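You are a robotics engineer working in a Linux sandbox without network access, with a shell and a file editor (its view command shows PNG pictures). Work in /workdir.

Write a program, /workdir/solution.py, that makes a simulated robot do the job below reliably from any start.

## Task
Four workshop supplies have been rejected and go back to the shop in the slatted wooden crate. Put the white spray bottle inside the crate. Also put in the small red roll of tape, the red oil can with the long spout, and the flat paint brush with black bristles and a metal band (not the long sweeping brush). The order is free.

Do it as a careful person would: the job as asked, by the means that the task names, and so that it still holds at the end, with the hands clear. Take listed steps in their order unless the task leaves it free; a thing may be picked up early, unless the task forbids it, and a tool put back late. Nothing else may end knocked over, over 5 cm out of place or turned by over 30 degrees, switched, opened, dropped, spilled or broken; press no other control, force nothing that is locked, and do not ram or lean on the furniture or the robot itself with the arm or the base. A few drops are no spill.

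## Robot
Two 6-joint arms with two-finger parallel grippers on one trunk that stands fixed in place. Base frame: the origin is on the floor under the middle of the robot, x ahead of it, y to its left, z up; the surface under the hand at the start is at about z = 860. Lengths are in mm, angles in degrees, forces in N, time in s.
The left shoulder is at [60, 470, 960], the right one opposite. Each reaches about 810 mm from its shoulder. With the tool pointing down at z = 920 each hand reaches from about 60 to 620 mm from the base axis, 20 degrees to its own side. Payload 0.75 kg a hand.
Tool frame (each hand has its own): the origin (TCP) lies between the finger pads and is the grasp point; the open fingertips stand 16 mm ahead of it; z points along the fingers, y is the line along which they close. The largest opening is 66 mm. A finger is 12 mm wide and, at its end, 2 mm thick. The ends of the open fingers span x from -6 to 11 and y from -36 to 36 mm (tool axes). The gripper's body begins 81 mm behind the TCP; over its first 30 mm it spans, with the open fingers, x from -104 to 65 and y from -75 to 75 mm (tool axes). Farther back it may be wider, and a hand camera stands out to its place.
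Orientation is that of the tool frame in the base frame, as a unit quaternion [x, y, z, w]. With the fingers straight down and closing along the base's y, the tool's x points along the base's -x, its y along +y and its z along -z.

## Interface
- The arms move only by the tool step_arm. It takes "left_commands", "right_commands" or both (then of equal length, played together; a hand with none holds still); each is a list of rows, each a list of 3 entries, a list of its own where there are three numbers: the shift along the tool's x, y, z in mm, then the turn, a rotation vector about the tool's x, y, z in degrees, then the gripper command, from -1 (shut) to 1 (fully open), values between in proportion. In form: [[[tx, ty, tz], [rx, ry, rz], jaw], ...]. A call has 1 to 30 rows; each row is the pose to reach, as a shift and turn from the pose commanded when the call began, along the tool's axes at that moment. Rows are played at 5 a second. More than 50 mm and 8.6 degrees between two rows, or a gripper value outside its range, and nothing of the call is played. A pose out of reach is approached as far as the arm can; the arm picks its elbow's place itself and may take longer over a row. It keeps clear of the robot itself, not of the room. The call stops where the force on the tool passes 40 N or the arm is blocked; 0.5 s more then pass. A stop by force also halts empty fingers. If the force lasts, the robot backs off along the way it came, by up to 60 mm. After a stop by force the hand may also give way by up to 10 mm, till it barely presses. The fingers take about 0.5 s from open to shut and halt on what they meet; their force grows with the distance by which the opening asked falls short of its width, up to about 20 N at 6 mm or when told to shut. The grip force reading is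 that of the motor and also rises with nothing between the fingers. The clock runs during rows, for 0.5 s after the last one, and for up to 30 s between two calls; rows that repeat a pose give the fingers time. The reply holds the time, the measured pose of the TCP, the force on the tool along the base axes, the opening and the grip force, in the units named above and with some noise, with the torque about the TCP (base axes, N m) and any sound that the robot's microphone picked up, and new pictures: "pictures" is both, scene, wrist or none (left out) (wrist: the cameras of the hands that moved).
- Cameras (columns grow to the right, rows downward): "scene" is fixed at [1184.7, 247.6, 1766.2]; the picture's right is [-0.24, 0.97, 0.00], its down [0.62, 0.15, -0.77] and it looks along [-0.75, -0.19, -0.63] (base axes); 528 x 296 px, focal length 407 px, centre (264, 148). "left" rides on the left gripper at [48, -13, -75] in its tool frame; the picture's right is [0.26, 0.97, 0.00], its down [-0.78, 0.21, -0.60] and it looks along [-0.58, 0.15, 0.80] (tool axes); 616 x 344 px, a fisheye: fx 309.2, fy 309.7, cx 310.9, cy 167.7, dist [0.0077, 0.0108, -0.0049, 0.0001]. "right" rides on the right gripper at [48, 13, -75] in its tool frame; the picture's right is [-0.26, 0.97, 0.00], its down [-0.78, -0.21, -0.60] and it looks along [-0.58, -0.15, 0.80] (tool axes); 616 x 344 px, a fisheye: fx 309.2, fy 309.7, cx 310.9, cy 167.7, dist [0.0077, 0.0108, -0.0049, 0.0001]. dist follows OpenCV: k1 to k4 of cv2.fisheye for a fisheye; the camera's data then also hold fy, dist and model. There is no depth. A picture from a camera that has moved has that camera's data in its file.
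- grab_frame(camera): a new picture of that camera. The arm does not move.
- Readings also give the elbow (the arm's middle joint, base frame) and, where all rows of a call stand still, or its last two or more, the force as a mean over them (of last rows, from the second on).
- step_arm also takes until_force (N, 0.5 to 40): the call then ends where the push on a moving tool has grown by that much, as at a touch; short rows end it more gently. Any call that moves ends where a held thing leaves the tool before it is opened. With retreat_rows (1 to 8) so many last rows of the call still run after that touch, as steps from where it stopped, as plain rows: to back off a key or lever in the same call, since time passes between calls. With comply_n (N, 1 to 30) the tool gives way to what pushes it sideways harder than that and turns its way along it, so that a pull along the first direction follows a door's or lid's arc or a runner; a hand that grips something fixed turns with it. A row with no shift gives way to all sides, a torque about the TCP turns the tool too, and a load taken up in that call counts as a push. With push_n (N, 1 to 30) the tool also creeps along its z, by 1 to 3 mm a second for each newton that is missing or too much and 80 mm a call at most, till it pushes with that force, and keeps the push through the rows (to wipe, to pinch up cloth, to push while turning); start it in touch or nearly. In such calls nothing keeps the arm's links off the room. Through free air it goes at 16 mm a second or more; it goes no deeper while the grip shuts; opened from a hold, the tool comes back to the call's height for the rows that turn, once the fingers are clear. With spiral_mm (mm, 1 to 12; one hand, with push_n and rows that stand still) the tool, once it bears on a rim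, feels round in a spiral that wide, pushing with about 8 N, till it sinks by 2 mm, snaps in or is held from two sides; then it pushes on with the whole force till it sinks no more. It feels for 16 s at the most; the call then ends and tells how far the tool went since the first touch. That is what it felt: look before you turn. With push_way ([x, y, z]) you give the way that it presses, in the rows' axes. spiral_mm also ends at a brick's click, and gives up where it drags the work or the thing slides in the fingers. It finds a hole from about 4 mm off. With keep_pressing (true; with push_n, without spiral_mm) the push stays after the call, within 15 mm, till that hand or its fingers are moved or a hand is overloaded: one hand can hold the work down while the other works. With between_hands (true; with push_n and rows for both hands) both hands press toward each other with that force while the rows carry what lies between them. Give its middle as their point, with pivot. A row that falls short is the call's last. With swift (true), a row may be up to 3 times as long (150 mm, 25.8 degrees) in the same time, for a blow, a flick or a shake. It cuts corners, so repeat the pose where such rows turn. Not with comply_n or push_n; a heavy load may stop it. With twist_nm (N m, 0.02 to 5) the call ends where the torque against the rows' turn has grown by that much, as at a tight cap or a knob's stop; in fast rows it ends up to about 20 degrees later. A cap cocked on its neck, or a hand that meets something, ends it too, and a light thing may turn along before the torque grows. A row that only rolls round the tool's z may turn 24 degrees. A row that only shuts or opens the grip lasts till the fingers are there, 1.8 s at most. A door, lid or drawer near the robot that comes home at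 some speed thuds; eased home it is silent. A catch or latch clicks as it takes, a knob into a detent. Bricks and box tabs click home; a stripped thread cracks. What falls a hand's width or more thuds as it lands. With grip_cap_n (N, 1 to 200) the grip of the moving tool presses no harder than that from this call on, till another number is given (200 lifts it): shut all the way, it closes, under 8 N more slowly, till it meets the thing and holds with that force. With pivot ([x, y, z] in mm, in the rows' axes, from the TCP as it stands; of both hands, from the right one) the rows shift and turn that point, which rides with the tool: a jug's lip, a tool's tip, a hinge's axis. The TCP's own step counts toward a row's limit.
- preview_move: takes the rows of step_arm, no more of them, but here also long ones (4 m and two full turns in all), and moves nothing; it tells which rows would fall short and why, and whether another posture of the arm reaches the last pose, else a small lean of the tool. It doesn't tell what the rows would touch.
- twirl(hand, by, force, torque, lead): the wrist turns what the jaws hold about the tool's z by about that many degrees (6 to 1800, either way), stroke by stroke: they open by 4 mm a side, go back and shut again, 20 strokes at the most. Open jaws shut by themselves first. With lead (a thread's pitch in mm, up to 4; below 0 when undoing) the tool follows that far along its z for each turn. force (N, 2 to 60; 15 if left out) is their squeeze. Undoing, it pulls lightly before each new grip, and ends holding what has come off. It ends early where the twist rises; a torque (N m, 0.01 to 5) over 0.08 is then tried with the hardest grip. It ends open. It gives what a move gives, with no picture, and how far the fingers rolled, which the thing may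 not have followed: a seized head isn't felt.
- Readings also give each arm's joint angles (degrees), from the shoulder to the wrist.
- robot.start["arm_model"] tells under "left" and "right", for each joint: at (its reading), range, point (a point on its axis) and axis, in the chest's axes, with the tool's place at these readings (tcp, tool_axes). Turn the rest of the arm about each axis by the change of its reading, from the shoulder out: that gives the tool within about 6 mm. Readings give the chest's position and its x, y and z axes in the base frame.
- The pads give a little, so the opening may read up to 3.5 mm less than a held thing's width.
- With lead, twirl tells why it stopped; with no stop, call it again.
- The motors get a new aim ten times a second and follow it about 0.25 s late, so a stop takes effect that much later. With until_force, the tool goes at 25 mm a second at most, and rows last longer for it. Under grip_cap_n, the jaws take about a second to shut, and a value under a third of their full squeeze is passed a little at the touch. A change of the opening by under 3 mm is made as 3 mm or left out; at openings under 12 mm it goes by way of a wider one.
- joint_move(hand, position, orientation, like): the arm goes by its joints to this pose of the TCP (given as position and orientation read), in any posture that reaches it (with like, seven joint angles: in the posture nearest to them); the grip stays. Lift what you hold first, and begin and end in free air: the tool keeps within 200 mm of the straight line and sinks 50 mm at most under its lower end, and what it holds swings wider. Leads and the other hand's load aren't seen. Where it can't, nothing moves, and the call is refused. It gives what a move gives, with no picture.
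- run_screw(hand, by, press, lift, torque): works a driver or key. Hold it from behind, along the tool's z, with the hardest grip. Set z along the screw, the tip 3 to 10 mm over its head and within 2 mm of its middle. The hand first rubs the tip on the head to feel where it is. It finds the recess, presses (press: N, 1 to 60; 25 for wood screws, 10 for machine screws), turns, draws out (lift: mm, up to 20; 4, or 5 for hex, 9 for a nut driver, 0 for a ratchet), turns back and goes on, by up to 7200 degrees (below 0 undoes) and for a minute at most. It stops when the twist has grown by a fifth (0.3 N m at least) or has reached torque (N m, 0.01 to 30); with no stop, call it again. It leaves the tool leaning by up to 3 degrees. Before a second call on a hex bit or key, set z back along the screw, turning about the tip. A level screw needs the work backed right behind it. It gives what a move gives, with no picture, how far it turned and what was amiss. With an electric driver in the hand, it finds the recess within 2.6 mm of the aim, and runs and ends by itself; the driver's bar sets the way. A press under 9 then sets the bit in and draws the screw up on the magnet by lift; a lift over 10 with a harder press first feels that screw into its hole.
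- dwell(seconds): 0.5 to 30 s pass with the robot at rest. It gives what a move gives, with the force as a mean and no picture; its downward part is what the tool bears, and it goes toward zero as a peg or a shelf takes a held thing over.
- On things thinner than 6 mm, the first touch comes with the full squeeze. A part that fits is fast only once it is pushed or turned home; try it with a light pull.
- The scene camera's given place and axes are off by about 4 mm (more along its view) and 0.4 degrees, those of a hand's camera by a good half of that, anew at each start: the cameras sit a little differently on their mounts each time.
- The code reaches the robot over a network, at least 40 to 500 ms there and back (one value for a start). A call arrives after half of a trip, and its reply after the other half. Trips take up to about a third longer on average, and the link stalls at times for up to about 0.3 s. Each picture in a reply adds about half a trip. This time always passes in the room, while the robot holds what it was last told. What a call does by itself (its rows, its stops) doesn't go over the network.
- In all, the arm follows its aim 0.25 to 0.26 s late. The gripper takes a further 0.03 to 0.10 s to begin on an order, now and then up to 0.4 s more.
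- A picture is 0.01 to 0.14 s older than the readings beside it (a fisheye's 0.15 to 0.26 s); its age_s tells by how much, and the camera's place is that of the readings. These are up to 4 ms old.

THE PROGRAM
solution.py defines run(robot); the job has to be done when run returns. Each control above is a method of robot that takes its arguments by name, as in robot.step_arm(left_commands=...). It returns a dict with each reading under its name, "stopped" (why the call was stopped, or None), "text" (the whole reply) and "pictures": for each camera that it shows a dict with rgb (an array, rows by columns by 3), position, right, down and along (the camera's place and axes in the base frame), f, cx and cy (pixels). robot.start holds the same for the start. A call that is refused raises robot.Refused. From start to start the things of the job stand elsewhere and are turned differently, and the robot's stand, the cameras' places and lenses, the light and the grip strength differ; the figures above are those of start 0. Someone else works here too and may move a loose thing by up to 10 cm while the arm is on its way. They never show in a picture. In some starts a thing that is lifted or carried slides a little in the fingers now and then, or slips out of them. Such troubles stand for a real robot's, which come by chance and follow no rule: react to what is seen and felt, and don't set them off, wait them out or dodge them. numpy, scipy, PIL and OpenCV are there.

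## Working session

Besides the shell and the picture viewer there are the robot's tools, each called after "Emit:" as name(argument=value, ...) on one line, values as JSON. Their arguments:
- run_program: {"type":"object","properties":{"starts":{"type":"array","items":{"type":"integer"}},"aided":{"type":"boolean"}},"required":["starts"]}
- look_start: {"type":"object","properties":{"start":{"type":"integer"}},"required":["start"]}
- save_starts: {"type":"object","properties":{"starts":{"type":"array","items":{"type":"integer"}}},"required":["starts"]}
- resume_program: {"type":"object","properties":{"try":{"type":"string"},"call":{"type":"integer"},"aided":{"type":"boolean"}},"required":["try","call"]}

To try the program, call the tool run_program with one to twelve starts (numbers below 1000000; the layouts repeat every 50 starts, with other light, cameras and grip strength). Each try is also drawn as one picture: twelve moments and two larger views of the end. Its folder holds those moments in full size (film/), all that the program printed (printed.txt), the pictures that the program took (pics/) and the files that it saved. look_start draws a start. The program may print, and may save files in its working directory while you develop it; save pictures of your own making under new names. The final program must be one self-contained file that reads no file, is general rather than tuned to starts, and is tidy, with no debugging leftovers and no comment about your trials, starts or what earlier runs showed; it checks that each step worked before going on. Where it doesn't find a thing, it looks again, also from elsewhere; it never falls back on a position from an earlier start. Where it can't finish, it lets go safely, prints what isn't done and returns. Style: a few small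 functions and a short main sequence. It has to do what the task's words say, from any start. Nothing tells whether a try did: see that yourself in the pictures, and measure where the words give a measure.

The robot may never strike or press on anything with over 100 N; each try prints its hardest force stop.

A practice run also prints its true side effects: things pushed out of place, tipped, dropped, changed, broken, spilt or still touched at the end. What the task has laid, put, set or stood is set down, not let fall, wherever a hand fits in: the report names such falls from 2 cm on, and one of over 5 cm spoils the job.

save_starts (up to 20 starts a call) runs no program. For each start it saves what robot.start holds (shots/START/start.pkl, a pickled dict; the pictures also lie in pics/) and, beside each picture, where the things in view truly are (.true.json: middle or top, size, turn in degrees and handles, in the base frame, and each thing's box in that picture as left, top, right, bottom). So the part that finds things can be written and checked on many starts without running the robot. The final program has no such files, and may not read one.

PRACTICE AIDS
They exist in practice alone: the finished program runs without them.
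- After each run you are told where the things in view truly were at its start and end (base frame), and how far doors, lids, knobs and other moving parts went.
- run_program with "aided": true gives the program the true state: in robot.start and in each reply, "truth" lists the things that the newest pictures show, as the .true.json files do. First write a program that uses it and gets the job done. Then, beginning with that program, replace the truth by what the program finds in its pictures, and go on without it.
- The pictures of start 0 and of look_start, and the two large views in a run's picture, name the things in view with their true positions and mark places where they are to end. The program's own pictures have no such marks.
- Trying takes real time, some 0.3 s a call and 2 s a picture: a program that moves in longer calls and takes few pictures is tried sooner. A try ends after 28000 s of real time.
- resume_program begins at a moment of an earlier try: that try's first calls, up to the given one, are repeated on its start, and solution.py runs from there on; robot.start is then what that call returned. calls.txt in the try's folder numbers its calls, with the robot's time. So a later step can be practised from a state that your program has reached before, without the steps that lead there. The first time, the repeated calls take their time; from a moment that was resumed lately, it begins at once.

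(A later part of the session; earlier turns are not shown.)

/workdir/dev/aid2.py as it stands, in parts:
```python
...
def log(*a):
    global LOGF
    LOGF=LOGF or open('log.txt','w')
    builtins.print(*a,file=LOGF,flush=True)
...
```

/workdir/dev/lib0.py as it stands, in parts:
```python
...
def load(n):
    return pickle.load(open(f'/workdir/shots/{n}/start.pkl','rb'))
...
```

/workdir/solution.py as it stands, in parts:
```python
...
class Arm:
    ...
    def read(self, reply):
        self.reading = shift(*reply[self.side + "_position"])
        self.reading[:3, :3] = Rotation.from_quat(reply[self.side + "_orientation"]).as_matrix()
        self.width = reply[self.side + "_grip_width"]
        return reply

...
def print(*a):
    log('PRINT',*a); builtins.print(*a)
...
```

Emit:
run_program(starts=[7,8,9,10], aided=true)

```text
start 7: the program ran to its end; ended at 668 s after 347 calls; force stops 0; side effects: none; picture: runs/015_start7/film.png
truly, at the start (base frame, mm): spray bottle middle [281.0, -362.0, 995.0], turned 158.0 degrees; wooden crate middle [470.0, -90.0, 965.0], turned -180.0 degrees; insulating tape middle [374.0, -508.0, 869.0], turned -147.0 degrees; oil can middle [439.0, 204.0, 953.0], turned -171.0 degrees; paint brush middle [274.0, 213.0, 868.0], turned -92.0 degrees; spray bottle trigger middle [315.0, -376.0, 1085.0], turned to -0.0 degrees (shut 0.0, open 20.0); hex bolt middle [482.0, -488.0, 888.0], turned -163.0 degrees; hex bolt middle [502.0, -423.0, 866.0], turned -109.0 degrees; hex bolt middle [503.0, -371.0, 866.0], turned 83.0 degrees; pine test block middle [535.0, 550.0, 879.0], turned -177.0 degrees; hex nut middle [538.0, -482.0, 864.0], turned 180.0 degrees; hex nut middle [551.0, -394.0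, 864.0], turned -134.0 degrees; hex nut middle [568.0, -419.0, 864.0], turned -157.0 degrees; safety goggles middle [320.0, 790.0, 897.0], turned -80.0 degrees; 9/16 inch spanner middle [565.0, 345.0, 864.0], turned -172.0 degrees; flat washer middle [586.0, -472.0, 861.0], turned -169.0 degrees
truly, at the end (base frame, mm): spray bottle middle [472.0, -138.0, 1007.0], turned -155.0 degrees; wooden crate middle [470.0, -90.0, 965.0], turned 180.0 degrees; insulating tape middle [386.0, -517.0, 869.0], turned -141.0 degrees; oil can middle [375.0, -94.0, 965.0], turned 103.0 degrees; paint brush middle [274.0, 213.0, 868.0], turned -92.0 degrees; hex bolt middle [482.0, -488.0, 888.0], turned -163.0 degrees; hex bolt middle [502.0, -423.0, 866.0], turned -109.0 degrees; hex bolt middle [503.0, -371.0, 866.0], turned 83.0 degrees; pine test block middle [535.0, 550.0, 879.0], turned -177.0 degrees; hex nut middle [538.0, -482.0, 864.0], turned 180.0 degrees; spray bottle trigger middle [505.0, -122.0, 1097.0], turned to -0.0 degrees (shut 0.0, open 20.0); hex nut middle [551.0, -394.0, 864.0], turned -134.0 degrees; hex nut middle [568.0, -419.0, 864.0], turned -157.0 degrees; 9/16 inch spanner middle [565.0, 345.0, 864.0], turned -172.0 degrees; flat washer middle [586.0, -472.0, 861.0], turned -169.0 degrees; safety goggles middle [320.0, 790.0, 897.0], turned -80.0 degrees
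truly, parts that move: spray bottle trigger turns from 0 (shut) to 20 (open) degrees: -0 at the start, -0 to -0 on the way, -0 at the end
Setback: test drop
Setback: test drop
Setback: there is no room to take the spray bottle to the crate
Setback: stopped in row 6 (right hand): the held thing left the tool; the commanded pose is now the measured one
The paint brush is NOT in the crate.
The roll of tape is NOT in the crate.
The oil can is in the crate.
The spray bottle is in the crate.

start 8: the program ran to its end; ended at 717 s after 394 calls; force stops 1, the hardest at 42 N; side effects: none; picture: runs/015_start8/film.png
truly, at the start (base frame, mm): spray bottle middle [401.0, -350.0, 995.0], turned 177.0 degrees; wooden crate middle [394.0, -89.0, 965.0], turned 2.0 degrees; insulating tape middle [383.0, -607.0, 869.0], turned 73.0 degrees; oil can middle [427.0, 220.0, 953.0], turned -150.0 degrees; paint brush middle [254.0, 253.0, 868.0], turned 106.0 degrees; spray bottle trigger middle [438.0, -352.0, 1085.0], turned to -0.0 degrees (shut 0.0, open 20.0); hex bolt middle [482.0, -488.0, 888.0], turned -163.0 degrees; hex bolt middle [502.0, -423.0, 866.0], turned -109.0 degrees; hex bolt middle [503.0, -371.0, 866.0], turned 83.0 degrees; pine test block middle [535.0, 550.0, 879.0], turned -177.0 degrees; hex nut middle [538.0, -482.0, 864.0], turned 180.0 degrees; hex nut middle [551.0, -394.0, 864.0], turned -134.0 degrees; hex nut middle [568.0, -419.0, 864.0], turned -157.0 degrees; safety goggles middle [320.0, 790.0, 897.0], turned -80.0 degrees; 9/16 inch spanner middle [565.0, 345.0, 864.0], turned -172.0 degrees; flat washer middle [586.0, -472.0, 861.0], turned -169.0 degrees
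truly, at the end (base frame, mm): spray bottle middle [271.0, -534.0, 887.0], turned 157.0 degrees; wooden crate middle [394.0, -89.0, 965.0], turned 2.0 degrees; insulating tape middle [383.0, -607.0, 869.0], turned 73.0 degrees; oil can middle [258.0, -105.0, 965.0], turned 65.0 degrees; paint brush middle [254.0, 253.0, 868.0], turned 106.0 degrees; spray bottle trigger middle [270.0, -631.0, 885.0], turned to -0.0 degrees (shut 0.0, open 20.0); hex bolt middle [482.0, -488.0, 888.0], turned -163.0 degrees; hex bolt middle [502.0, -423.0, 866.0], turned -109.0 degrees; pine test block middle [535.0, 550.0, 879.0], turned -177.0 degrees; hex bolt middle [503.0, -371.0, 866.0], turned 83.0 degrees; hex nut middle [538.0, -482.0, 864.0], turned 180.0 degrees; hex nut middle [551.0, -394.0, 864.0], turned -134.0 degrees; hex nut middle [568.0, -419.0, 864.0], turned -157.0 degrees; safety goggles middle [320.0, 790.0, 897.0], turned -80.0 degrees; 9/16 inch spanner middle [565.0, 345.0, 864.0], turned -172.0 degrees; flat washer middle [586.0, -472.0, 861.0], turned -169.0 degrees
truly, parts that move: spray bottle trigger turns from 0 (shut) to 20 (open) degrees: -0 at the start, -0 to -0 on the way, -0 at the end
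Setback: test drop
Setback: test drop
Setback: the spray bottle is gone from its place
Setback: stopped in row 3 (right hand): the force on the tool passed its limit at 42 N (the readings are from after the stop); the commanded pose is now the measured one
Setback: the spray bottle is not in the fingers
Setback: the spray bottle is not in the fingers
Setback: there is no room to take the spray bottle to the crate
Setback: stopped in row 9 (right hand): the held thing left the tool; the commanded pose is now the measured one
The paint brush is NOT in the crate.
The roll of tape is NOT in the crate.
The oil can is in the crate.
The spray bottle is NOT in the crate.

start 9: the program ran to its end; ended at 589 s after 301 calls; force stops 0; side effects: none; picture: runs/015_start9/film.png
truly, at the start (base frame, mm): spray bottle middle [361.0, -268.0, 995.0], turned 180.0 degrees; wooden crate middle [434.0, -21.0, 965.0], turned 5.0 degrees; insulating tape middle [485.0, -505.0, 869.0], turned 61.0 degrees; oil can middle [454.0, 238.0, 953.0], turned -175.0 degrees; paint brush middle [350.0, 419.0, 868.0], turned -93.0 degrees; spray bottle trigger middle [397.0, -268.0, 1085.0], turned to -0.0 degrees (shut 0.0, open 20.0); hex bolt middle [482.0, -438.0, 888.0], turned -163.0 degrees; hex bolt middle [502.0, -373.0, 866.0], turned -109.0 degrees; hex nut middle [538.0, -432.0, 864.0], turned 180.0 degrees; hex bolt middle [503.0, -321.0, 866.0], turned 83.0 degrees; pine test block middle [535.0, 600.0, 879.0], turned -177.0 degrees; 9/16 inch spanner middle [565.0, 395.0, 864.0], turned -172.0 degrees; hex nut middle [551.0, -344.0, 864.0], turned -134.0 degrees; hex nut middle [568.0, -369.0, 864.0], turned -157.0 degrees; hex bolt middle [502.0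, -254.0, 866.0], turned -143.0 degrees; flat washer middle [586.0, -422.0, 861.0], turned -169.0 degrees
truly, at the end (base frame, mm): spray bottle middle [369.0, -418.0, 888.0], turned 170.0 degrees; wooden crate middle [434.0, -21.0, 965.0], turned 5.0 degrees; insulating tape middle [485.0, -505.0, 869.0], turned 61.0 degrees; oil can middle [515.0, -45.0, 965.0], turned 132.0 degrees; paint brush middle [350.0, 419.0, 868.0], turned -93.0 degrees; pine test block middle [535.0, 600.0, 879.0], turned -177.0 degrees; 9/16 inch spanner middle [565.0, 395.0, 864.0], turned -172.0 degrees; spray bottle trigger middle [389.0, -513.0, 888.0], turned to -0.0 degrees (shut 0.0, open 20.0)
truly, parts that move: spray bottle trigger turns from 0 (shut) to 20 (open) degrees: -0 at the start, -0 to -0 on the way, -0 at the end; hanger wheel turns from 0 (shut) to 360 (open) degrees: 0 at the start, 0 to 0 on the way, 0 at the end
Setback: test drop
Setback: test drop
Setback: the spray bottle is gone from its place
Setback: there is no room to take the spray bottle to the crate
Setback: row 1 steps farther than a row can; nothing moved
Setback: row 1 steps farther than a row can; nothing moved
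Setback: row 1 steps farther than a row can; nothing moved
The paint brush is NOT in the crate.
The roll of tape is NOT in the crate.
The oil can is in the crate.
The spray bottle is NOT in the crate.

start 10: the program ran to its end; ended at 791 s after 406 calls; force stops 0; side effects: none; picture: runs/015_start10/film.png
truly, at the start (base frame, mm): spray bottle middle [337.0, -298.0, 995.0], turned -109.0 degrees; wooden crate middle [470.0, -40.0, 965.0], turned -180.0 degrees; insulating tape middle [460.0, -500.0, 869.0], turned -2.0 degrees; oil can middle [347.0, 209.0, 953.0], turned 175.0 degrees; paint brush middle [341.0, 394.0, 868.0], turned -177.0 degrees; spray bottle trigger middle [349.0, -263.0, 1085.0], turned to -0.0 degrees (shut 0.0, open 20.0); hex bolt middle [482.0, -438.0, 888.0], turned -163.0 degrees; hex nut middle [538.0, -432.0, 864.0], turned 180.0 degrees; pine test block middle [535.0, 600.0, 879.0], turned -177.0 degrees; 9/16 inch spanner middle [565.0, 395.0, 864.0], turned -172.0 degrees; flat washer middle [586.0, -422.0, 861.0], turned -169.0 degrees; hex bolt middle [502.0, -254.0, 866.0], turned -143.0 degrees; flat washer middle [614.0, -397.0, 861.0], turned -158.0 degrees; sanding block middle [630.0, 560.0, 875.0], turned -94.0 degrees; flat washer middle [629.0, -438.0, 861.0], turned -180.0 degrees; flat washer middle [604.0, -339.0, 861.0], turned -136.0 degrees
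truly, at the end (base frame, mm): spray bottle middle [433.0, -431.0, 893.0], turned -138.0 degrees; wooden crate middle [470.0, -40.0, 965.0], turned -180.0 degrees; insulating tape middle [473.0, -499.0, 869.0], turned 0.0 degrees; oil can middle [551.0, -53.0, 965.0], turned 143.0 degrees; paint brush middle [341.0, 394.0, 868.0], turned -177.0 degrees; hex bolt middle [482.0, -438.0, 888.0], turned -163.0 degrees; spray bottle trigger middle [520.0, -474.0, 894.0], turned to -0.0 degrees (shut 0.0, open 20.0); hex bolt middle [502.0, -373.0, 866.0], turned -109.0 degrees; hex nut middle [538.0, -432.0, 864.0], turned 180.0 degrees; pine test block middle [535.0, 600.0, 879.0], turned -177.0 degrees; 9/16 inch spanner middle [565.0, 395.0, 864.0], turned -172.0 degrees; hex nut middle [551.0, -344.0, 864.0], turned -134.0 degrees; hex nut middle [568.0, -369.0, 864.0], turned -157.0 degrees; flat washer middle [586.0, -422.0, 861.0], turned -169.0 degrees
truly, parts that move: spray bottle trigger turns from 0 (shut) to 20 (open) degrees: -0 at the start, -0 to -0 on the way, -0 at the end; hanger wheel turns from 0 (shut) to 360 (open) degrees: 0 at the start, 0 to 0 on the way, 0 at the end
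Setback: test drop
Setback: test drop
Setback: there is no room to take the spray bottle to the crate
Setback: the spray bottle is not in the fingers
Setback: the spray bottle has been moved
The paint brush is NOT in the crate.
The roll of tape is NOT in the crate.
The oil can is in the crate.
The spray bottle is NOT in the crate.
```

```bash
cd /workdir && cat > dev/lg.sh <<'E'
#!/bin/bash
# lg.sh RUN [pattern to start from]
grep -v '^M \|^skew\|^gaps\|^C \|^S \|^CRATE\|^P ideal' /workdir/runs/$1/log.txt | awk '!/^   #/ || /stopped|sound/' | sed -e 's/; the commanded.*//' -e 's/(the readings.*//' -e 's/  */ /g' -e 's/\.0\b//g' -e 's/spray bottle/B/; s/oil can/C/; s/paint brush/P/; s/roll of tape/R/; s/insulating tape/R/' | cut -c1-190
E
chmod +x dev/lg.sh; for n in 7 8; do echo "== $n"; dev/lg.sh 015_start$n | grep -v 'locate [PR]' | sed -n '/DROP/,$p'; done
```

```text
== 7
DROP 348.588464399084
T C [394, 234, 953] 161 0 [860, 1046]
F locate C [362.9 249. 860. ] 163 err [-1.2 0.2] 1 d [-46.3 42.9] seen 5 0.89/83 0.86/80 0.92/73 0.84/72 0.72/48
PRINT Setback: test drop
P plan C 2 cost 1.25 gaps [10. 17. 95. 94. 24. 17.] strain 1 [ 0.3 29.1 0. -0.9 0.3 -0.6 0. 0. ] spot [344.2 -56.1] 99
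F watch C [360.1 249.1 860. ] 164 err [-4. 0.4] 2 d [-2.8 0.2] seen 1 rel 1.03 0.74/5 0.91/73
F watch C [363.3 249.7 860. ] 163 err [-0.8 1. ] 1 d [0.4 0.8] seen 2 rel 0.98 0.80/16 0.91/73
T C [393, 236, 994] 163 3 [897, 1091]
T C [285, 139, 1255] 126 10 [1148, 1363]
T C [393, -91, 1035] 107 12 [923, 1147]
T C [358, -75, 977] 102 15 [862, 1093]
T C [358, -78, 976] 101 14 [863, 1090]
T C [365, -89, 970] 103 7 [868, 1073]
T C [375, -94, 965] 103 0 [872, 1058]
F locate C [371.8 -64.5 872. ] 103 err [ 0.9 -3.5] -1 d [27.6 -8.4] seen 4 0.68/84 0.51/65 0.92/19 0.34/49 0.60/20
P plan B 0 cost 0.03 gaps [48. 91. 76. 78. 55. inf] strain 0 [ 1.3 59.4 0. 0. -0.5 0.2 0. 0. ] spot [ 477.1 -135.2] -153
F watch B [ 284.4 -358.4 860. ] 163 err [-0.8 -1.8] 4 d [-1. -0.4] seen 1 rel 0.97 - 0.80/123
F watch B [ 285.7 -357.9 860. ] 165 err [ 0.4 -1.2] 6 d [0.2 0.1] seen 1 rel 0.96 -0.20/22 0.81/125
T B [277, -361, 1034] 158 1 [898, 1170]
T B [282, -408, 987] 160 34 [852, 1122]
T B [297, -439, 978] 160 42 [852, 1104]
DROP 262.6036300105951
T B [293, -444, 972] 166 46 [855, 1088]
T B [295, -431, 981] 165 38 [856, 1106]
T B [306, -489, 887] 163 91 [855, 920]
F locate B [ 295.9 -639.2 889. ] 178 LYING z[ 3. 100. 0.] x[-17. 1. -98.] d [ 10.5 -281.2] seen 3 0.60/98 0.67/82 0.36/123 0.48/63 0.06/23
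PRINT Setback: test drop
P plan B 1 cost 109.25 gaps [ 87. 87. -48. -48. 83. 80. 45. 93. 96. 90. 53. inf] strain 0 [ 1.4 60. 0. -0. -0. 0.5 0. 0. ] spot [ 294.5 -639.6] 89
PRINT Setback: there is no room to take the B to the crate
F locate B [ 349.9 -357.6 889. ] 163 LYING z[-29. -96. 0.] x[-96. 29. 0.] d [ 54. 281.6] seen 8 0.78/107 0.71/117 0.73/107 0.68/113 0.55/130 0.78/72
F locate C [371.7 -59.1 872. ] 103 err [1.1 2.3] -1 d [-0. 5.4] seen 7 0.71/85 0.78/58 0.49/71 0.71/34 0.82/27 0.84/24
P plan B 1 cost 0.15 gaps [52. 84. 37. 92. 81. 77. 55. 94. 94. 93. 26. inf] strain 0 [ 0.6 55.4 0. -0. -0. -0.5 0. 0. ] spot [ 347. -365.2] -95
F watch B [ 345. -356.6 889. ] 165 LYING z[-26. -97. 0.] x[-97. 26. 0.] d [-4.9 0.9] seen 2 rel 0.99 0.60/92 0.61/133
F watch B [ 345.5 -357. 889. ] 165 LYING z[-25. -97. 0.] x[-97. 25. 0.] d [-4.1 -0.2] seen 2 rel 0.92 0.71/57 0.62/133
 #258 step_arm right 20 t 493.8 p [ 314.1 -550.7 923.6] f [ 0.7 -0.8 1.5] w 0 23.1 stopped in row 6 (right hand): the held thing left the tool
T B [320, -491, 887] 174 91 [855, 920]
T R [386, -517, 869] -141 0 [860, 879]
F locate B [ 340.5 -355.8 889. ] 174 LYING z[-10. -99. 0.] x[-99. 10. 0.] d [-9.3 1.8] seen 5 0.82/114 0.79/117 0.64/139 0.74/108 0.65/92
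PRINT Setback: stopped in row 6 (right hand): the held thing left the tool
P plan B 2 cost 0.28 gaps [65. 68. 20. 55. 76. 71. 48. 91. 93. 82. 25. inf] strain 0 [ 1.2 -89.4 0. -0. 0. -0.5 0. 0. ] spot [ 339.3 -354.3] -83
F watch B [ 335.8 -354.8 889. ] 176 LYING z[ -7. -100. 0.] x[-100. 7. 0.] d [-4.7 1. ] seen 2 rel 0.92 0.55/70 0.57/142
F watch B [ 341.8 -356.7 889. ] 174 LYING z[-11. -99. 0.] x[-99. 11. 0.] d [ 0. -2.9] seen 1 rel 1.03 0.72/62 0.37/140
T B [372, -456, 965] -142 56 [848, 1082]
T B [337, -368, 998] -92 14 [856, 1139]
T B [325, -356, 997] -87 9 [858, 1135]
T B [310, -359, 996] -93 2 [860, 1132]
T B [305, -358, 995] -94 0 [860, 1130]
F locate B [ 314.5 -357.1 860. ] -92 err [2.5 0.2] 1 d [-24.8 -2.8] seen 5 0.54/120 0.70/71 0.58/80 0.77/50 0.66/45
P plan B 0 cost 0.03 gaps [49. 92. 80. 74. 56. inf] strain 0 [ 1.9 59.4 0. 0. -0.5 0.2 0. 0. ] spot [ 473.7 -135.2] -154
F watch B [ 313.1 -355.7 860. ] -95 err [1.1 1.6] -2 d [-1.4 1.4] seen 1 rel 0.96 0.12/5 0.75/121
F watch B [ 313.6 -355.4 860. ] -95 err [1.6 1.9] -2 d [-0.9 1.8] seen 1 rel 0.96 -0.07/14 0.74/120
T B [305, -362, 1032] -93 1 [895, 1168]
T B [412, -301, 1265] -133 1 [1130, 1401]
T B [344, -196, 1291] -134 3 [1153, 1429]
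T B [472, -145, 1018] -156 2 [881, 1155]
T B [473, -139, 1007] -155 1 [872, 1142]
F locate B [ 469.9 -132.8 872. ] -154 err [-2.2 -0.5] 0 d [-3.9 2.4] seen 2 0.71/61 0.43/49 0.47/41 0.42/41 0.21/6
PRINT The P is NOT in the crate.
PRINT The R is NOT in the crate.
PRINT The C is in the crate.
PRINT The B is in the crate.
cpu 146
== 8
DROP 86.4214528022075
T C [434, 346, 957] -140 23 [851, 1064]
T C [454, 314, 953] -138 0 [860, 1046]
F locate C [431. 291.8 860. ] -136 err [-0.7 -2.9] 2 d [29.6 87.9] seen 5 0.89/81 0.85/84 0.79/68 0.79/50 0.95/26
PRINT Setback: test drop
P plan C 1 cost 0.57 gaps [20. 30. 88. 87. 22. 35.] strain 1 [ 0.4 36.3 -12.5 -0.8 0.2 -1. 0. 0. ] spot [269.7 -77.1] 68
F watch C [431. 291.8 860. ] -138 err [-0.7 -2.9] 0 d [ 0. -0.1] seen 1 rel 0.92 0.83/2 0.89/69
F watch C [432.2 294.1 860. ] -138 err [ 0.5 -0.6] -0 d [1.2 2.2] seen 2 rel 0.87 0.83/35 0.88/69
T C [459, 313, 953] -139 0 [860, 1046]
T C [460, 312, 993] -139 0 [900, 1086]
T C [441, 121, 1237] 147 0 [1143, 1330]
T C [251, 26, 1278] 107 3 [1179, 1376]
T C [281, -119, 1010] 70 5 [911, 1110]
T C [259, -102, 986] 64 1 [892, 1080]
T C [259, -105, 965] 65 0 [872, 1058]
F locate C [268.7 -84. 872. ] 66 err [ 1.8 -4.4] 1 d [-1. -6.9] seen 2 0.88/68 0.28/51 0.79/17 - -0.13/38
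P plan B 0 cost 0.01 gaps [65. 96. 72. 87. 94. inf] strain 0 [ 1.1 59.9 0. 0.2 0. 0.3 0. 0. ] spot [416. -88.3] -133
F watch B [ 394.6 -347.5 860. ] 175 err [1.1 2.7] -1 d [-1.4 4. ] seen 1 rel 0.96 - 0.76/110
F watch B [ 394.6 -347.5 860. ] 175 err [1.1 2.7] -1 d [-1.4 4. ] seen 1 rel 0.95 -0.20/14 0.76/110
T B [401, -347, 1034] 177 1 [899, 1170]
T B [368, -436, 993] 176 26 [854, 1133]
T B [348, -492, 981] 175 41 [850, 1111]
DROP 246.82457639263956
T B [351, -500, 973] 165 45 [856, 1091]
T B [337, -547, 893] 163 97 [845, 941]
T B [326, -557, 887] 161 91 [855, 920]
F locate B [ 160.9 -324.9 889. ] 57 LYING z[ 84. -54. 0.] x[ 47. 73. -50.] d [-235. 26.7] seen 3 0.63/83 0.67/44 0.57/46 - -0.19/3
PRINT Setback: test drop
P plan B 1 cost 0.43 gaps [78. 84. 53. 70. 75. 69. 69. 55. 52. 59. 14. inf] strain 0 [ 1.4 82.6 0. 1. -0.5 0.5 0. 0. ] spot [ 320.9 -406.5] 86
F watch B [ 178.5 -316.9 889. ] 54 LYING z[ 81. -58. 0.] x[ 50. 70. -50.] d [17.6 8. ] seen 1 rel 0.82 0.14/71 0.66/46
F watch B [ 171. -319.9 889. ] 51 LYING z[ 77. -64. 0.] x[ 55. 67. -50.] d [10. 5.] seen 0 rel 2.37 0.01/65 -0.20/49
F locate B [ 279.4 -712.8 889. ] -23 LYING z[40. 92. 0.] x[ 70. -30. -64.] d [ 118.4 -387.9] seen 3 0.62/108 0.49/114 0.48/111 0.37/105 0.38/65
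PRINT Setback: the B is gone from its place
P plan B 1 cost 0.44 gaps [87. 89. 20. 35. 83. 80. 38. 89. 90. 90. 25. inf] strain 1 [ 0.2 70.9 0. -0. -0.1 -0.6 0. 0. ] spot [ 279.2 -727.3] -112
F watch B [ 241. -684. 889.] -36 LYING z[59. 81. 0.] x[ 62. -45. -64.] d [-38.4 28.7] seen 0 rel 0.82 0.43/86 0.42/97
F watch B [ 212.1 -671.2 889. ] -44 LYING z[70. 72. 0.] x[ 55. -54. -64.] d [ 5.7 -8.6] seen 0 rel 0.92 0.38/68 0.35/93
T B [317, -555, 887] 158 91 [856, 919]
 #212 step_arm right 3 t 380.5 p [ 352.6 -536.9 909.2] f [-3. 0.9 3. ] w 56.8 6.6 stopped in row 3 (right hand): the force on the tool passed its limit at 42 N 
T B [309, -552, 887] 158 91 [855, 920]
 #214 step_arm right 5 t 383.4 p [ 353.2 -537.8 927.4] f [ 3.3 -1.3 1.6] w 54.7 0.1 stopped in row 3 (right hand): the held thing left the tool
F locate B [ 262.8 -706. 889. ] -21 LYING z[36. 93. 0.] x[ 60. -23. -77.] d [ 45.6 -30.8] seen 3 0.52/105 0.51/106 0.49/109 0.39/101 0.25/86
PRINT Setback: stopped in row 3 (right hand): the force on the tool passed its limit at 42 N 
P plan B 2 cost 4.10 gaps [ 88. 89. -13. 28. 89. 88. 38. 84. 87. 89. 30. inf] strain 1 [ 1.3 -83.9 0. -0.2 -0.6 -0.6 0. 0. ] spot [ 234. -803.2] -99
F watch B [ 267.8 -706.8 889. ] -22 LYING z[37. 93. 0.] x[ 60. -24. -77.] d [ 5. -0.8] seen 0 rel 0.91 0.38/64 0.31/99
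F watch B [ 229.9 -686. 889. ] -32 LYING z[53. 84. 0.] x[ 54. -34. -77.] d [-10.1 12.4] seen 0 rel 0.83 0.22/55 0.37/92
T B [295, -545, 887] 154 91 [855, 920]
T B [289, -541, 887] 152 91 [856, 919]
 #244 step_arm right 5 t 439.3 p [ 337.8 -535.9 923.2] f [ 4.8 -1.9 1. ] w 51 0.8 stopped in row 3 (right hand): the held thing left the tool
T B [287, -540, 888] 152 91 [855, 920]
F locate B [ 207. -682.5 889. ] -33 LYING z[54. 84. 0.] x[ 54. -35. -77.] d [-32.9 15.9] seen 3 0.56/104 0.50/105 0.48/103 0.42/91 0.35/45
PRINT Setback: the B is not in the fingers
P plan B 1 cost 1.70 gaps [91. 92. -1. 13. 78. 72. 39. 88. 91. 92. 32. inf] strain 1 [ 0.8 55. 0. 0.3 0.1 -0.6 0. 0. ] spot [ 259.8 -660.5] -111
F watch B [ 194.7 -674.9 889. ] -38 LYING z[62. 78. 0.] x[ 50. -40. -77.] d [-12.3 7.6] seen 0 rel 0.90 0.42/95 0.30/87
F watch B [ 189. -662.9 889. ] -41 LYING z[65. 76. 0.] x[ 49. -42. -77.] d [ 26.3 -17.5] seen 0 rel 0.91 0.26/69 0.33/84
T B [258, -526, 887] 138 91 [855, 920]
T B [249, -520, 887] 135 91 [855, 920]
 #275 step_arm right 5 t 499.2 p [ 303.8 -518.6 919.3] f [-3.2 1.3 0.9] w 50.7 0.1 stopped in row 3 (right hand): the held thing left the tool
T B [242, -512, 888] 132 91 [855, 920]
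F locate B [ 105.3 -600.6 889. ] -59 LYING z[86. 51. 0.] x[ 9. -15. -98.] d [-15. -16.8] seen 4 0.61/91 0.59/91 0.53/84 0.45/88 0.33/102
PRINT Setback: the B is not in the fingers
P plan B 2 cost 93.44 gaps [ 78. 84. -45. -36. 95. 96. 47. 80. 83. 85. -2. inf] strain 3 [ 1.1 -88.3 0. -0.2 -1. -0.5 0. 0. ] spot [ 77.6 -756.3] -83
PRINT Setback: there is no room to take the B to the crate
F locate B [ 339.4 -425.9 889. ] 130 LYING z[-76. -65. 0.] x[-65. 76. 0.] d [234.1 174.7] seen 8 0.67/118 0.67/114 0.51/119 0.61/82 0.53/90 0.44/96
F locate C [267.5 -78.7 872. ] 64 err [0.3 0.5] -1 d [-1.1 5.3] seen 4 0.84/77 0.71/69 0.76/49 0.88/37 0.21/71 0.28/47
P plan B 1 cost 0.31 gaps [93. 94. 14. 56. 75. 61. 84. 95. 95. 95. 36. inf] strain 0 [ 0.6 55.1 0. 0. -0. -0.4 0. 0. ] spot [ 343. -427.9] -66
F watch B [ 332.7 -420.2 889. ] 133 LYING z[-74. -68. 0.] x[-68. 74. 0.] d [-6.8 5.7] seen 2 rel 0.97 0.53/94 0.64/90
F watch B [ 336.6 -422.6 889. ] 132 LYING z[-75. -67. 0.] x[-67. 75. 0.] d [ 2.1 -2.8] seen 2 rel 0.94 0.68/60 0.59/91
 #376 step_arm right 20 t 686.8 p [ 239.4 -583.7 915.7] f [-0.6 0.8 1.4] w 0 22.9 stopped in row 9 (right hand): the held thing left the tool
T B [271, -534, 887] 157 91 [855, 920]
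F locate B [ 320.2 -410.1 889. ] 156 LYING z[-40. -92. 0.] x[-92. 40. 0.] d [-15.2 10.9] seen 3 0.63/117 0.64/112 0.55/92 0.44/88 0.39/84
PRINT Setback: stopped in row 9 (right hand): the held thing left the tool
PRINT The P is NOT in the crate.
PRINT The R is NOT in the crate.
PRINT The C is in the crate.
PRINT The B is NOT in the crate.
cpu 157
```

```bash
cd /workdir && for n in 9 10; do echo "== $n"; dev/lg.sh 015_start$n | grep -v 'locate [PR]' | tac | sed '/DROP/q' | tac; done; grep -n -B8 -A3 'row 1 steps' runs/015_start9/log.txt | cut -c1-170 | head -30; tail -8 runs/015_start9/calls.txt | cut -c1-250; grep -B12 'held thing left' runs/015_start7/log.txt | cut -c1-150
```

```text
== 9
DROP 277.4130613696171
T B [350, -369, 971] -176 46 [856, 1086]
T B [350, -355, 981] -179 39 [856, 1105]
T B [369, -418, 888] 170 91 [855, 920]
F locate B [ 349.2 -569.2 889. ] -13 LYING z[22. 98. 0.] x[ 49. -11. -87.] d [ -8.8 -303.7] seen 2 0.39/140 0.46/94 0.47/88 0.38/88 -0.20/17
PRINT Setback: test drop
P plan B 2 cost 4.17 gaps [76. 86. -5. 8. 91. 88. 41. 81. 85. 87. 50. inf] strain 10 [ 1.5 -89.1 0. -0.3 -0. -0.2 0. 0. ] spot [ 308.4 -569.4] -43
F watch B [ 300.5 -538.6 889. ] -28 LYING z[47. 88. 0.] x[ 44. -23. -87.] d [-48.7 30.6] seen 0 rel 0.75 0.21/70 0.39/130
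F watch B [ 308.7 -548.6 889. ] -25 LYING z[43. 90. 0.] x[ 45. -21. -87.] d [-40.5 20.6] seen 0 rel 0.77 -0.01/63 0.41/133
F locate B [ 350.1 -573.8 889. ] 32 LYING z[22. 98. 0.] x[ 0. 0. -100.] d [ 0.9 -4.5] seen 2 0.44/122 0.40/110 0.51/86 0.57/57 0.28/76
PRINT Setback: the B is gone from its place
P plan B 1 cost 109.31 gaps [ 95. 95. -63. -63. 68. 64. 32. 72. 91. 93. 68. inf] strain 0 [ 1.2 56. 0. 0. -0. 0.4 0. 0. ] spot [ 355.3 -577.8] 69
PRINT Setback: there is no room to take the B to the crate
PRINT Setback: row 1 steps farther than a row can; nothing moved
PRINT Setback: row 1 steps farther than a row can; nothing moved
PRINT Setback: row 1 steps farther than a row can; nothing moved
PRINT The P is NOT in the crate.
PRINT The R is NOT in the crate.
PRINT The C is in the crate.
PRINT The B is NOT in the crate.
cpu 93
== 10
DROP 247.54569039454788
T B [311, -437, 980] -100 54 [854, 1107]
T B [315, -431, 985] -102 51 [855, 1115]
T B [378, -520, 887] 156 91 [855, 920]
T R [472, -507, 869] -8 0 [860, 879]
F locate B [ 317.3 -358.1 860. ] -83 err [-55.4 166.8] 122 d [-22.1 -51. ] seen 1 0.72/63 -0.20/2 -0.20/37 -0.20/79 -0.20/129
PRINT Setback: test drop
F locate B [ 360.9 -682.4 889. ] 177 LYING z[ 5. 100. 0.] x[-34. 2. -94.] d [ 21.6 -375.2] seen 6 0.64/113 0.52/116 0.59/95 0.49/115 0.59/81 0.37/110
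F locate C [535.1 -45.1 872. ] 141 err [2.7 0.6] -1 d [-2.3 5.5] seen 7 0.89/85 0.79/86 0.85/71 0.70/84 0.80/72 0.69/81
P plan B 1 cost 24.91 gaps [ 75. 77. -30. -15. 95. 95. 46. 92. 86. 81. 30. inf] strain 0 [ 1.7 62.7 0. 0.4 0.3 0.8 0. 0. ] spot [ 420.4 -635.8] 147
PRINT Setback: there is no room to take the B to the crate
F locate B [ 429.9 -411.3 889. ] 155 LYING z[-43. -90. 0.] x[-90. 43. 0.] d [ 68.9 271. ] seen 12 0.71/119 0.74/113 0.71/114 0.68/117 0.71/106 0.57/109
F locate C [535. -46. 872.] 142 err [ 2.2 -0.1] -1 d [-0.1 -0.9] seen 7 0.86/81 0.78/82 0.83/74 0.83/68 0.65/84 0.66/81
P plan B 2 cost 0.15 gaps [64. 67. 89. 88. 92. 89. 90. 91. 91. 71. 33. inf] strain 0 [ 1.1 -88.9 0. -0.8 0.1 -0.8 0. 0. ] spot [ 299.8 -392.2] -144
F watch B [ 427.9 -411.6 889. ] 156 LYING z[-41. -91. 0.] x[-91. 41. 0.] d [-1.9 -0.2] seen 2 rel 0.97 0.65/53 0.66/109
F watch B [ 426.7 -411.1 889. ] 156 LYING z[-41. -91. 0.] x[-91. 41. 0.] d [-3.5 1.2] seen 2 rel 0.97 0.77/67 0.64/108
T B [351, -471, 979] -172 43 [850, 1108]
T B [305, -377, 998] -145 5 [858, 1137]
T B [309, -371, 996] -145 2 [859, 1132]
T B [277, -330, 995] -144 21 [857, 1133]
T B [274, -324, 993] -144 24 [857, 1130]
T B [264, -306, 997] -152 4 [859, 1136]
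T B [268, -305, 996] -152 2 [859, 1133]
T B [415, -443, 893] -143 88 [858, 928]
T R [449, -513, 869] -5 0 [860, 879]
F locate B [ 489.6 -592.9 889. ] -147 LYING z[-54. 84. 0.] x[-42. -27. -87.] d [ 189.8 -200.8] seen 3 0.60/131 0.48/111 0.59/76 0.33/118 0.33/92
P plan B 2 cost 1.91 gaps [74. 85. -5. 20. 95. 96. 64. 94. 92. 89. 28. inf] strain 0 [ 0.9 -89.9 0. -1. -0.1 0.8 0. 0. ] spot [ 335.5 -611.3] 149
F watch B [ 501. -577.4 889. ] -138 LYING z[-67. 74. 0.] x[-37. -34. -87.] d [11.4 15.5] seen 2 rel 0.75 0.63/57 0.48/132
F watch B [ 523.9 -577.4 889. ] -132 LYING z[-75. 66. 0.] x[-33. -37. -87.] d [22.9 0. ] seen 1 rel 0.93 0.10/59 0.53/135
T B [418, -441, 893] -143 88 [858, 928]
T B [432, -431, 893] -138 88 [858, 928]
T R [470, -500, 869] 0 0 [860, 879]
 #365 step_arm right 5 t 708.9 p [ 382.9 -446.9 932.5] f [ 0.1 -1.2 -2. ] w 50.7 0.9 stopped in row 5 (right hand): the held thing left the tool
T B [434, -428, 895] -141 90 [845, 945]
F locate B [ 558.9 -534.9 889. ] -123 LYING z[-84. 55. 0.] x[-19. -29. -94.] d [58. 42.5] seen 3 0.60/113 0.57/114 0.56/91 0.35/139 -0.03/66
PRINT Setback: the B is not in the fingers
P plan B 2 cost 15.24 gaps [ 74. 91. -25. -8. 90. 89. 39. 80. 93. 87. 12. inf] strain 2 [ 0.6 -90. 0. 0.7 0. 0.7 0. 0. ] spot [ 671. -533.9] 127
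F watch B [ 528.2 -572.1 889. ] -143 LYING z[-60. 80. 0.] x[-27. -21. -94.] d [-30.7 -37.2] seen 1 rel -0.02 0.14/36 0.48/141
F locate B [ 535.4 -556. 889. ] -132 LYING z[-75. 66. 0.] x[-33. -37. -87.] d [ 7.2 16.1] seen 3 0.56/132 0.54/106 0.43/118 0.46/106 0.13/53
PRINT Setback: the B has been moved
PRINT The P is NOT in the crate.
PRINT The R is NOT in the crate.
PRINT The C is in the crate.
PRINT The B is NOT in the crate.
cpu 170
315-   #287 step_arm right 3 t 571.7 p [ 223.7 -497.4 1210.9] f [-4.5  1.9  6.5] w 65.9 0.0  
316-   #289 grab_frame {'camera': 'right'}
317-   #290 step_arm right 20 t 576.1 p [ 157.9 -586.6 1232.3] f [ 5.6  4.1 -6.7] w 65.9 0.1  
318-   #291 step_arm right 4 t 578.0 p [ 172.6 -538.5 1174.3] f [-1.6 -3.5  3. ] w 65.9 0.1  
319-   #293 grab_frame {'camera': 'right'}
320-   #294 step_arm right 20 t 582.0 p [ 162.1 -634.2 1279.8] f [  3.7   4.3 -14.1] w 65.9 0.0  
321-   #295 step_arm right 10 t 583.8 p [ 147.8 -561.3 1233.7] f [-0.3 -2.4  9. ] w 65.9 0.1  
322-   #297 grab_frame {'camera': 'right'}
323:PRINT Setback: row 1 steps farther than a row can; nothing moved
324-gaps [22, 22, 22]
325:PRINT Setback: row 1 steps farther than a row can; nothing moved
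326-gaps [22, 22, 22]
327:PRINT Setback: row 1 steps farther than a row can; nothing moved
328-gaps [22, 22, 22]
329-PRINT The paint brush is NOT in the crate.
330-PRINT The roll of tape is NOT in the crate.
290 576.1 s step_arm
291 578.0 s step_arm
292 579.5 s dwell
293 579.8 s grab_frame
294 582.0 s step_arm
295 583.8 s step_arm
296 585.3 s dwell
297 585.6 s grab_frame
   #249 grab_frame {'camera': 'scene'}
F watch spray bottle [ 345.  -356.6  889. ] 165 LYING z[-26. -97.   0.] x[-97.  26.   0.] d [-4.9  0.9] seen 2 rel 0.99 0.60/92 0.61/133
   #250 step_arm right 6 t 484.1 p [ 270.7 -572.8  934.1] f [ 0.  -2.3  7.5] w 66.0 0.1  
   #252 grab_frame {'camera': 'right'}
   #253 grab_frame {'camera': 'scene'}
F watch spray bottle [ 345.5 -357.   889. ] 165 LYING z[-25. -97.   0.] x[-97.  25.   0.] d [-4.1 -0.2] seen 2 rel 0.92 0.71/57 0.62/133
   #254 step_arm right 4 t 488.4 p [ 280.  -556.6  906.7] f [-0.3 -3.2  6.5] w 56.0 0.1  
   #255 step_arm right 3 t 489.7 p [ 283.  -547.3  894.2] f [ 0.7 -3.6  7.7] w 56.0 0.1  
M at [ 0.5 -0.7  1. ]
   #256 step_arm right 3 t 491.1 p [ 283.6 -546.9  893.3] f [ 0.7 -1.5  5.9] w 30.6 33.1  
   #257 grab_frame {'camera': 'scene'}
C [0. 0. 0.] [0.8, 0.8]
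   #258 step_arm right 20 t 493.8 p [ 314.1 -550.7  923.6] f [ 0.7 -0.8  1.5] w 0.0 23.1 stopped in row 6 (right hand): the held thing left the tool; 
--
   #264 step_arm right 20 t 505.7 p [ 302.6 -473.3 1201.3] f [  0.6  -0.7 -11.3] w 65.9 0.1  
   #265 step_arm right 11 t 508.6 p [ 257.4 -619.8 1199.9] f [-3.8  4.7 -7.5] w 65.9 0.2  
   #267 grab_frame {'camera': 'right'}
   #268 step_arm right 20 t 514.9 p [ 394.6 -414.9 1268.4] f [-12.1  -3.3 -17.4] w 65.9 0.0  
   #269 step_arm right 9 t 517.4 p [ 386.3 -288.6 1296.8] f [-11.4  -8.6 -20.4] w 65.9 0.0  
   #271 grab_frame {'camera': 'right'}
   #272 step_arm right 9 t 521.5 p [ 257.9 -297.  1296.9] f [ 8.5  5.7 15.1] w 65.9 0.1  
   #274 grab_frame {'camera': 'right'}
   #275 step_arm right 15 t 526.9 p [ 303.2 -474.4 1200.7] f [9.4 1.2 9.8] w 65.9 0.0  
   #276 grab_frame {'camera': 'scene'}
F locate spray bottle [ 340.5 -355.8  889. ] 174 LYING z[-10. -99.   0.] x[-99.  10.   0.] d [-9.3  1.8] seen 5  0.82/114 0.79/117 0.64/139 0.74/108 0
skew [13.7  5.5]
PRINT Setback: stopped in row 6 (right hand): the held thing left the tool; the commanded pose is now the measured one
```

```bash
cd /workdir && cat > dev/rp2.py <<'E'
import sys,os,pickle,numpy as np
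d=sys.argv[1]; G={}; exec(compile(open(d+'/solution.py').read(),'s','exec'),G); start,L=pickle.load(open(d+'/log.pkl','rb'))
class Fake:
    Refused=type('Refused',(Exception,),{}); i=0
    def __getattr__(s,name):
        def call(**kw):
            if s.i>=len(L):
                f=sys._getframe()
                while f:
                    if f.f_code.co_name=='lead':
                        l=f.f_locals; a=l['self']; print('path',l['path'][:3],'\naims',l['aims'][:3],l['rows'],'\njoints',a.joints,'off',a.offsets,'trim',a.trim); print(np.array([r[0]+r[1] for r in list(kw.values())[0]])[:4]); print(a.aim[:3,:3]@a.aim[:3,:3].T-np.eye(3)); print(L[-2][2]['right_joint angles']); os._exit(0)
                    f=f.f_back
            n,k,r=L[s.i]; assert n==name,(s.i,n,name); s.i+=1; return r
        return call
f=Fake(); f.start=start; G['log']=lambda *a:None; G['print']=lambda *a:None; G['dev_found']=lambda *a:None
G['real_run'](G['Spy'](f))
E
cd /tmp && OMP_NUM_THREADS=1 python -u /workdir/dev/rp2.py /workdir/runs/015_start9
```

```text
path [[-104.8  -43.1   89.8   36.3  107.4 -171.2]
 [ -98.4  -40.5   87.2   36.3  107.7 -161.4]
 [ -92.   -38.    84.6   36.2  108.1 -151.7]] 
aims [[  58.2   13.    41.6  -10.5  108.2   18.5]
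 [ -97.2  -39.3   84.9   33.9  110.  -160. ]
 [ -90.8  -36.8   82.3   33.8  110.4 -150.2]] [15.  1.  1.  1.  1.  1.  1.  1.  1.  1.  1.  1.  1.  1.  1.  1.  1.  1.  1.  1.  1.  1.  1.  1.  1.  1.  1.  1.  1.  1.  1.] 
joints [-104.8  -43.1   89.8   36.3  107.4 -171.2] off [ 0.   0.1  0.5  1.3 -2.1 -0.2] trim [ 1.  1. -1. -1. -0.  1.]
[[   2.9  -60.2   -3.8    0.5    0.8   -3. ]
 [  15.3 -115.3  -10.5    0.9    1.2   -5.9]
 [  35.6 -163.7  -19.6    1.3    1.2   -8.9]
 [  61.8 -204.3  -30.3    1.9    1.   -12. ]]
[[ 0.  0.  0.]
 [ 0.  0. -0.]
 [ 0. -0.  0.]]
[-102.0, -54.5, 0.0, 100.6, 33.5, 108.3, -169.2]
```

```bash
cd /workdir && python - <<'E'
import pickle,numpy as np
s,L=pickle.load(open('runs/015_start9/log.pkl','rb'))
for i,(n,kw,r) in enumerate(L):
    if i>=205 and n=='step_arm' and 'right_commands' in kw: print(i+1,len(kw['right_commands']),r['right_position'],np.delete(r['right_joint angles'],2).tolist(),r['stopped'] or '',[l[:150] for l in r['text'].split('\n') if 'short' in l or 'reach' in l])
E
grep -n '^P \|^gaps\|PRINT\|#2[0-9][05] ' runs/015_start9/log.txt | tail -32 | cut -c1-120
```

```text
206 10 [447.0, -556.7, 1202.7] [-11.7, 13.1, 44.1, -2.2, 117.5, -106.3]  []
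209 15 [294.6, -470.3, 1200.8] [2.6, -16.5, 79.7, -3.6, 118.3, 0.9]  []
211 20 [471.3, -390.0, 1003.5] [4.6, 36.9, 53.5, 16.4, 123.5, 94.1]  []
212 4 [483.2, -392.8, 952.0] [3.5, 45.1, 50.8, 17.8, 123.4, 108.3]  []
216 6 [462.5, -406.4, 918.2] [3.3, 48.2, 55.4, 14.4, 125.2, 111.0]  ['right hand out of reach, approached as far as the arm can: row 5 (row 5: joint 5 at its end (1 is at the shoulder); short by 10.0 mm and 6.0 degrees)']
220 3 [462.0, -406.3, 917.7] [3.3, 48.3, 55.6, 14.4, 125.3, 111.0]  []
221 6 [468.1, -408.0, 957.6] [3.5, 42.2, 55.3, 13.0, 124.1, 112.9]  []
222 3 [468.1, -407.6, 958.9] [3.5, 42.1, 55.2, 13.1, 124.1, 113.0]  []
225 20 [368.2, -431.0, 1151.1] [6.4, -9.8, 83.4, 1.3, 102.0, 37.3]  []
226 7 [262.5, -456.3, 1178.6] [8.9, -29.5, 94.8, -5.3, 107.3, 9.4]  []
227 5 [271.3, -455.6, 1175.7] [7.8, -29.4, 95.5, -4.3, 104.5, 7.4]  []
230 17 [406.5, -552.4, 1200.4] [-13.3, -4.1, 68.3, -0.3, 101.9, -104.3]  []
233 20 [376.6, -365.3, 1251.5] [28.8, -15.7, 75.2, -17.6, 91.1, 56.5]  []
234 11 [337.6, -269.0, 1272.6] [50.5, -13.2, 70.4, -25.6, 92.4, 144.6]  []
237 20 [262.6, -457.8, 1178.2] [8.2, -29.7, 95.0, -5.1, 107.0, 8.5]  []
239 5 [263.4, -460.0, 1177.2] [7.6, -29.7, 95.2, -5.0, 106.7, 7.8]  []
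274 6 [263.5, -435.8, 1175.7] [11.5, -29.3, 95.2, -2.1, 106.3, -5.1]  []
277 11 [218.6, -599.0, 1173.1] [-43.8, -29.8, 96.1, 4.9, 106.1, -101.1]  []
280 12 [170.5, -542.4, 1239.9] [57.3, -52.7, 101.3, -54.2, 125.4, -79.5]  []
283 16 [170.7, -541.4, 1239.6] [57.8, -52.7, 101.2, -54.1, 125.5, -78.9]  ['right hand out of reach, approached as far as the arm can: row 1 (row 1: joint 5 at its end (1 is at the shoulder); short by 30.0 mm and 0.0 degrees)']
286 20 [169.9, -541.8, 1239.4] [57.2, -52.7, 101.1, -53.9, 125.5, -79.1]  ['right hand out of reach, approached as far as the arm can: row 1 (row 1: joint 5 at its end (1 is at the shoulder); short by 46.0 mm and 4.0 degrees)']
287 3 [223.7, -497.4, 1210.9] [39.4, -46.4, 105.5, -40.6, 105.9, -78.6]  []
290 20 [157.9, -586.6, 1232.3] [-87.7, -53.7, 103.4, 27.9, 95.8, -170.9]  ['right hand out of reach, approached as far as the arm can: row 5 (row 5: joint 6 at its end (1 is at the shoulder); short by 28.0 mm and 1.0 degrees)']
291 4 [172.6, -538.5, 1174.3] [14.2, -54.3, 111.9, -29.1, 104.7, -84.7]  []
294 20 [162.1, -634.2, 1279.8] [-90.2, -42.4, 90.9, 31.2, 95.9, -174.5]  ['right hand out of reach, approached as far as the arm can: row 6 (row 6: joint 6 at its end (1 is at the shoulder); short by 29.0 mm and 4.0 degrees)']
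295 10 [147.8, -561.3, 1233.7] [-102.1, -54.4, 100.5, 33.6, 108.3, -169.3]  ['right hand out of reach, approached as far as the arm can: row 5 (row 5: joint 6 at its end (1 is at the shoulder); short by 22.0 mm and 3.0 degrees)']
247:P ideal spray bottle 0 cost 0.01 gaps [48. 91. 62. inf] strain 0 [ 0.7 60.   0.  -0.5  0.1  0.4  0.   0. ] spot [351
248:P plan spray bottle 2 cost 4.17 gaps [76. 86. -5.  8. 91. 88. 41. 81. 85. 87. 50. inf] strain 10 [  1.5 -89.1   0.  
249:gaps [8, 8, 8]
253:   #215 grab_frame {'camera': 'scene'}
259:   #220 step_arm right 3 t 451.9 p [ 462.  -406.3  917.7] f [3.1 0.7 2. ] w 65.9 0.0  
263:gaps [24, 24, 24]
264:   #225 step_arm right 20 t 463.1 p [ 368.2 -431.  1151.1] f [12.2  0.7  7.5] w 65.9 0.0  
268:   #230 step_arm right 17 t 473.3 p [ 406.5 -552.4 1200.4] f [-12.5   3.9 -14.2] w 65.9 0.0  
277:PRINT Setback: the spray bottle is gone from its place
278:P ideal spray bottle 0 cost 0.01 gaps [48. 91. 62. inf] strain 0 [ 0.7 60.   0.  -0.5  0.1  0.4  0.   0. ] spot [351
279:P plan spray bottle 1 cost 109.31 gaps [ 95.  95. -63. -63.  68.  64.  32.  72.  91.  93.  68.  inf] strain 0 [ 1.2 
280:PRINT Setback: there is no room to take the spray bottle to the crate
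281:gaps [88, 88, 88]
283:   #240 step_arm left 4 t 498.0 p [ 307.7  442.  1203.4] f [-1.7  0.4  1.6] w 65.9 0.0  
286:   #245 grab_frame {'camera': 'left'}
293:   #255 step_arm left 9 t 522.3 p [ 388.2  195.9 1233.9] f [ 4.3 -3.5  9.7] w 65.9 0.0  
296:   #260 grab_frame {'camera': 'left'}
303:   #270 step_arm left 12 t 547.4 p [ 195.6  346.4 1218.6] f [ 3.8 -2.8 10. ] w 65.9 0.1  
310:   #280 step_arm right 12 t 564.2 p [ 170.5 -542.4 1239.9] f [ 2.3 -2.  -8. ] w 65.9 0.0  
313:   #285 grab_frame {'camera': 'right'}
317:   #290 step_arm right 20 t 576.1 p [ 157.9 -586.6 1232.3] f [ 5.6  4.1 -6.7] w 65.9 0.1  
321:   #295 step_arm right 10 t 583.8 p [ 147.8 -561.3 1233.7] f [-0.3 -2.4  9. ] w 65.9 0.1  
323:PRINT Setback: row 1 steps farther than a row can; nothing moved
324:gaps [22, 22, 22]
325:PRINT Setback: row 1 steps farther than a row can; nothing moved
326:gaps [22, 22, 22]
327:PRINT Setback: row 1 steps farther than a row can; nothing moved
328:gaps [22, 22, 22]
329:PRINT The paint brush is NOT in the crate.
330:PRINT The roll of tape is NOT in the crate.
331:PRINT The oil can is in the crate.
332:PRINT The spray bottle is NOT in the crate.
```

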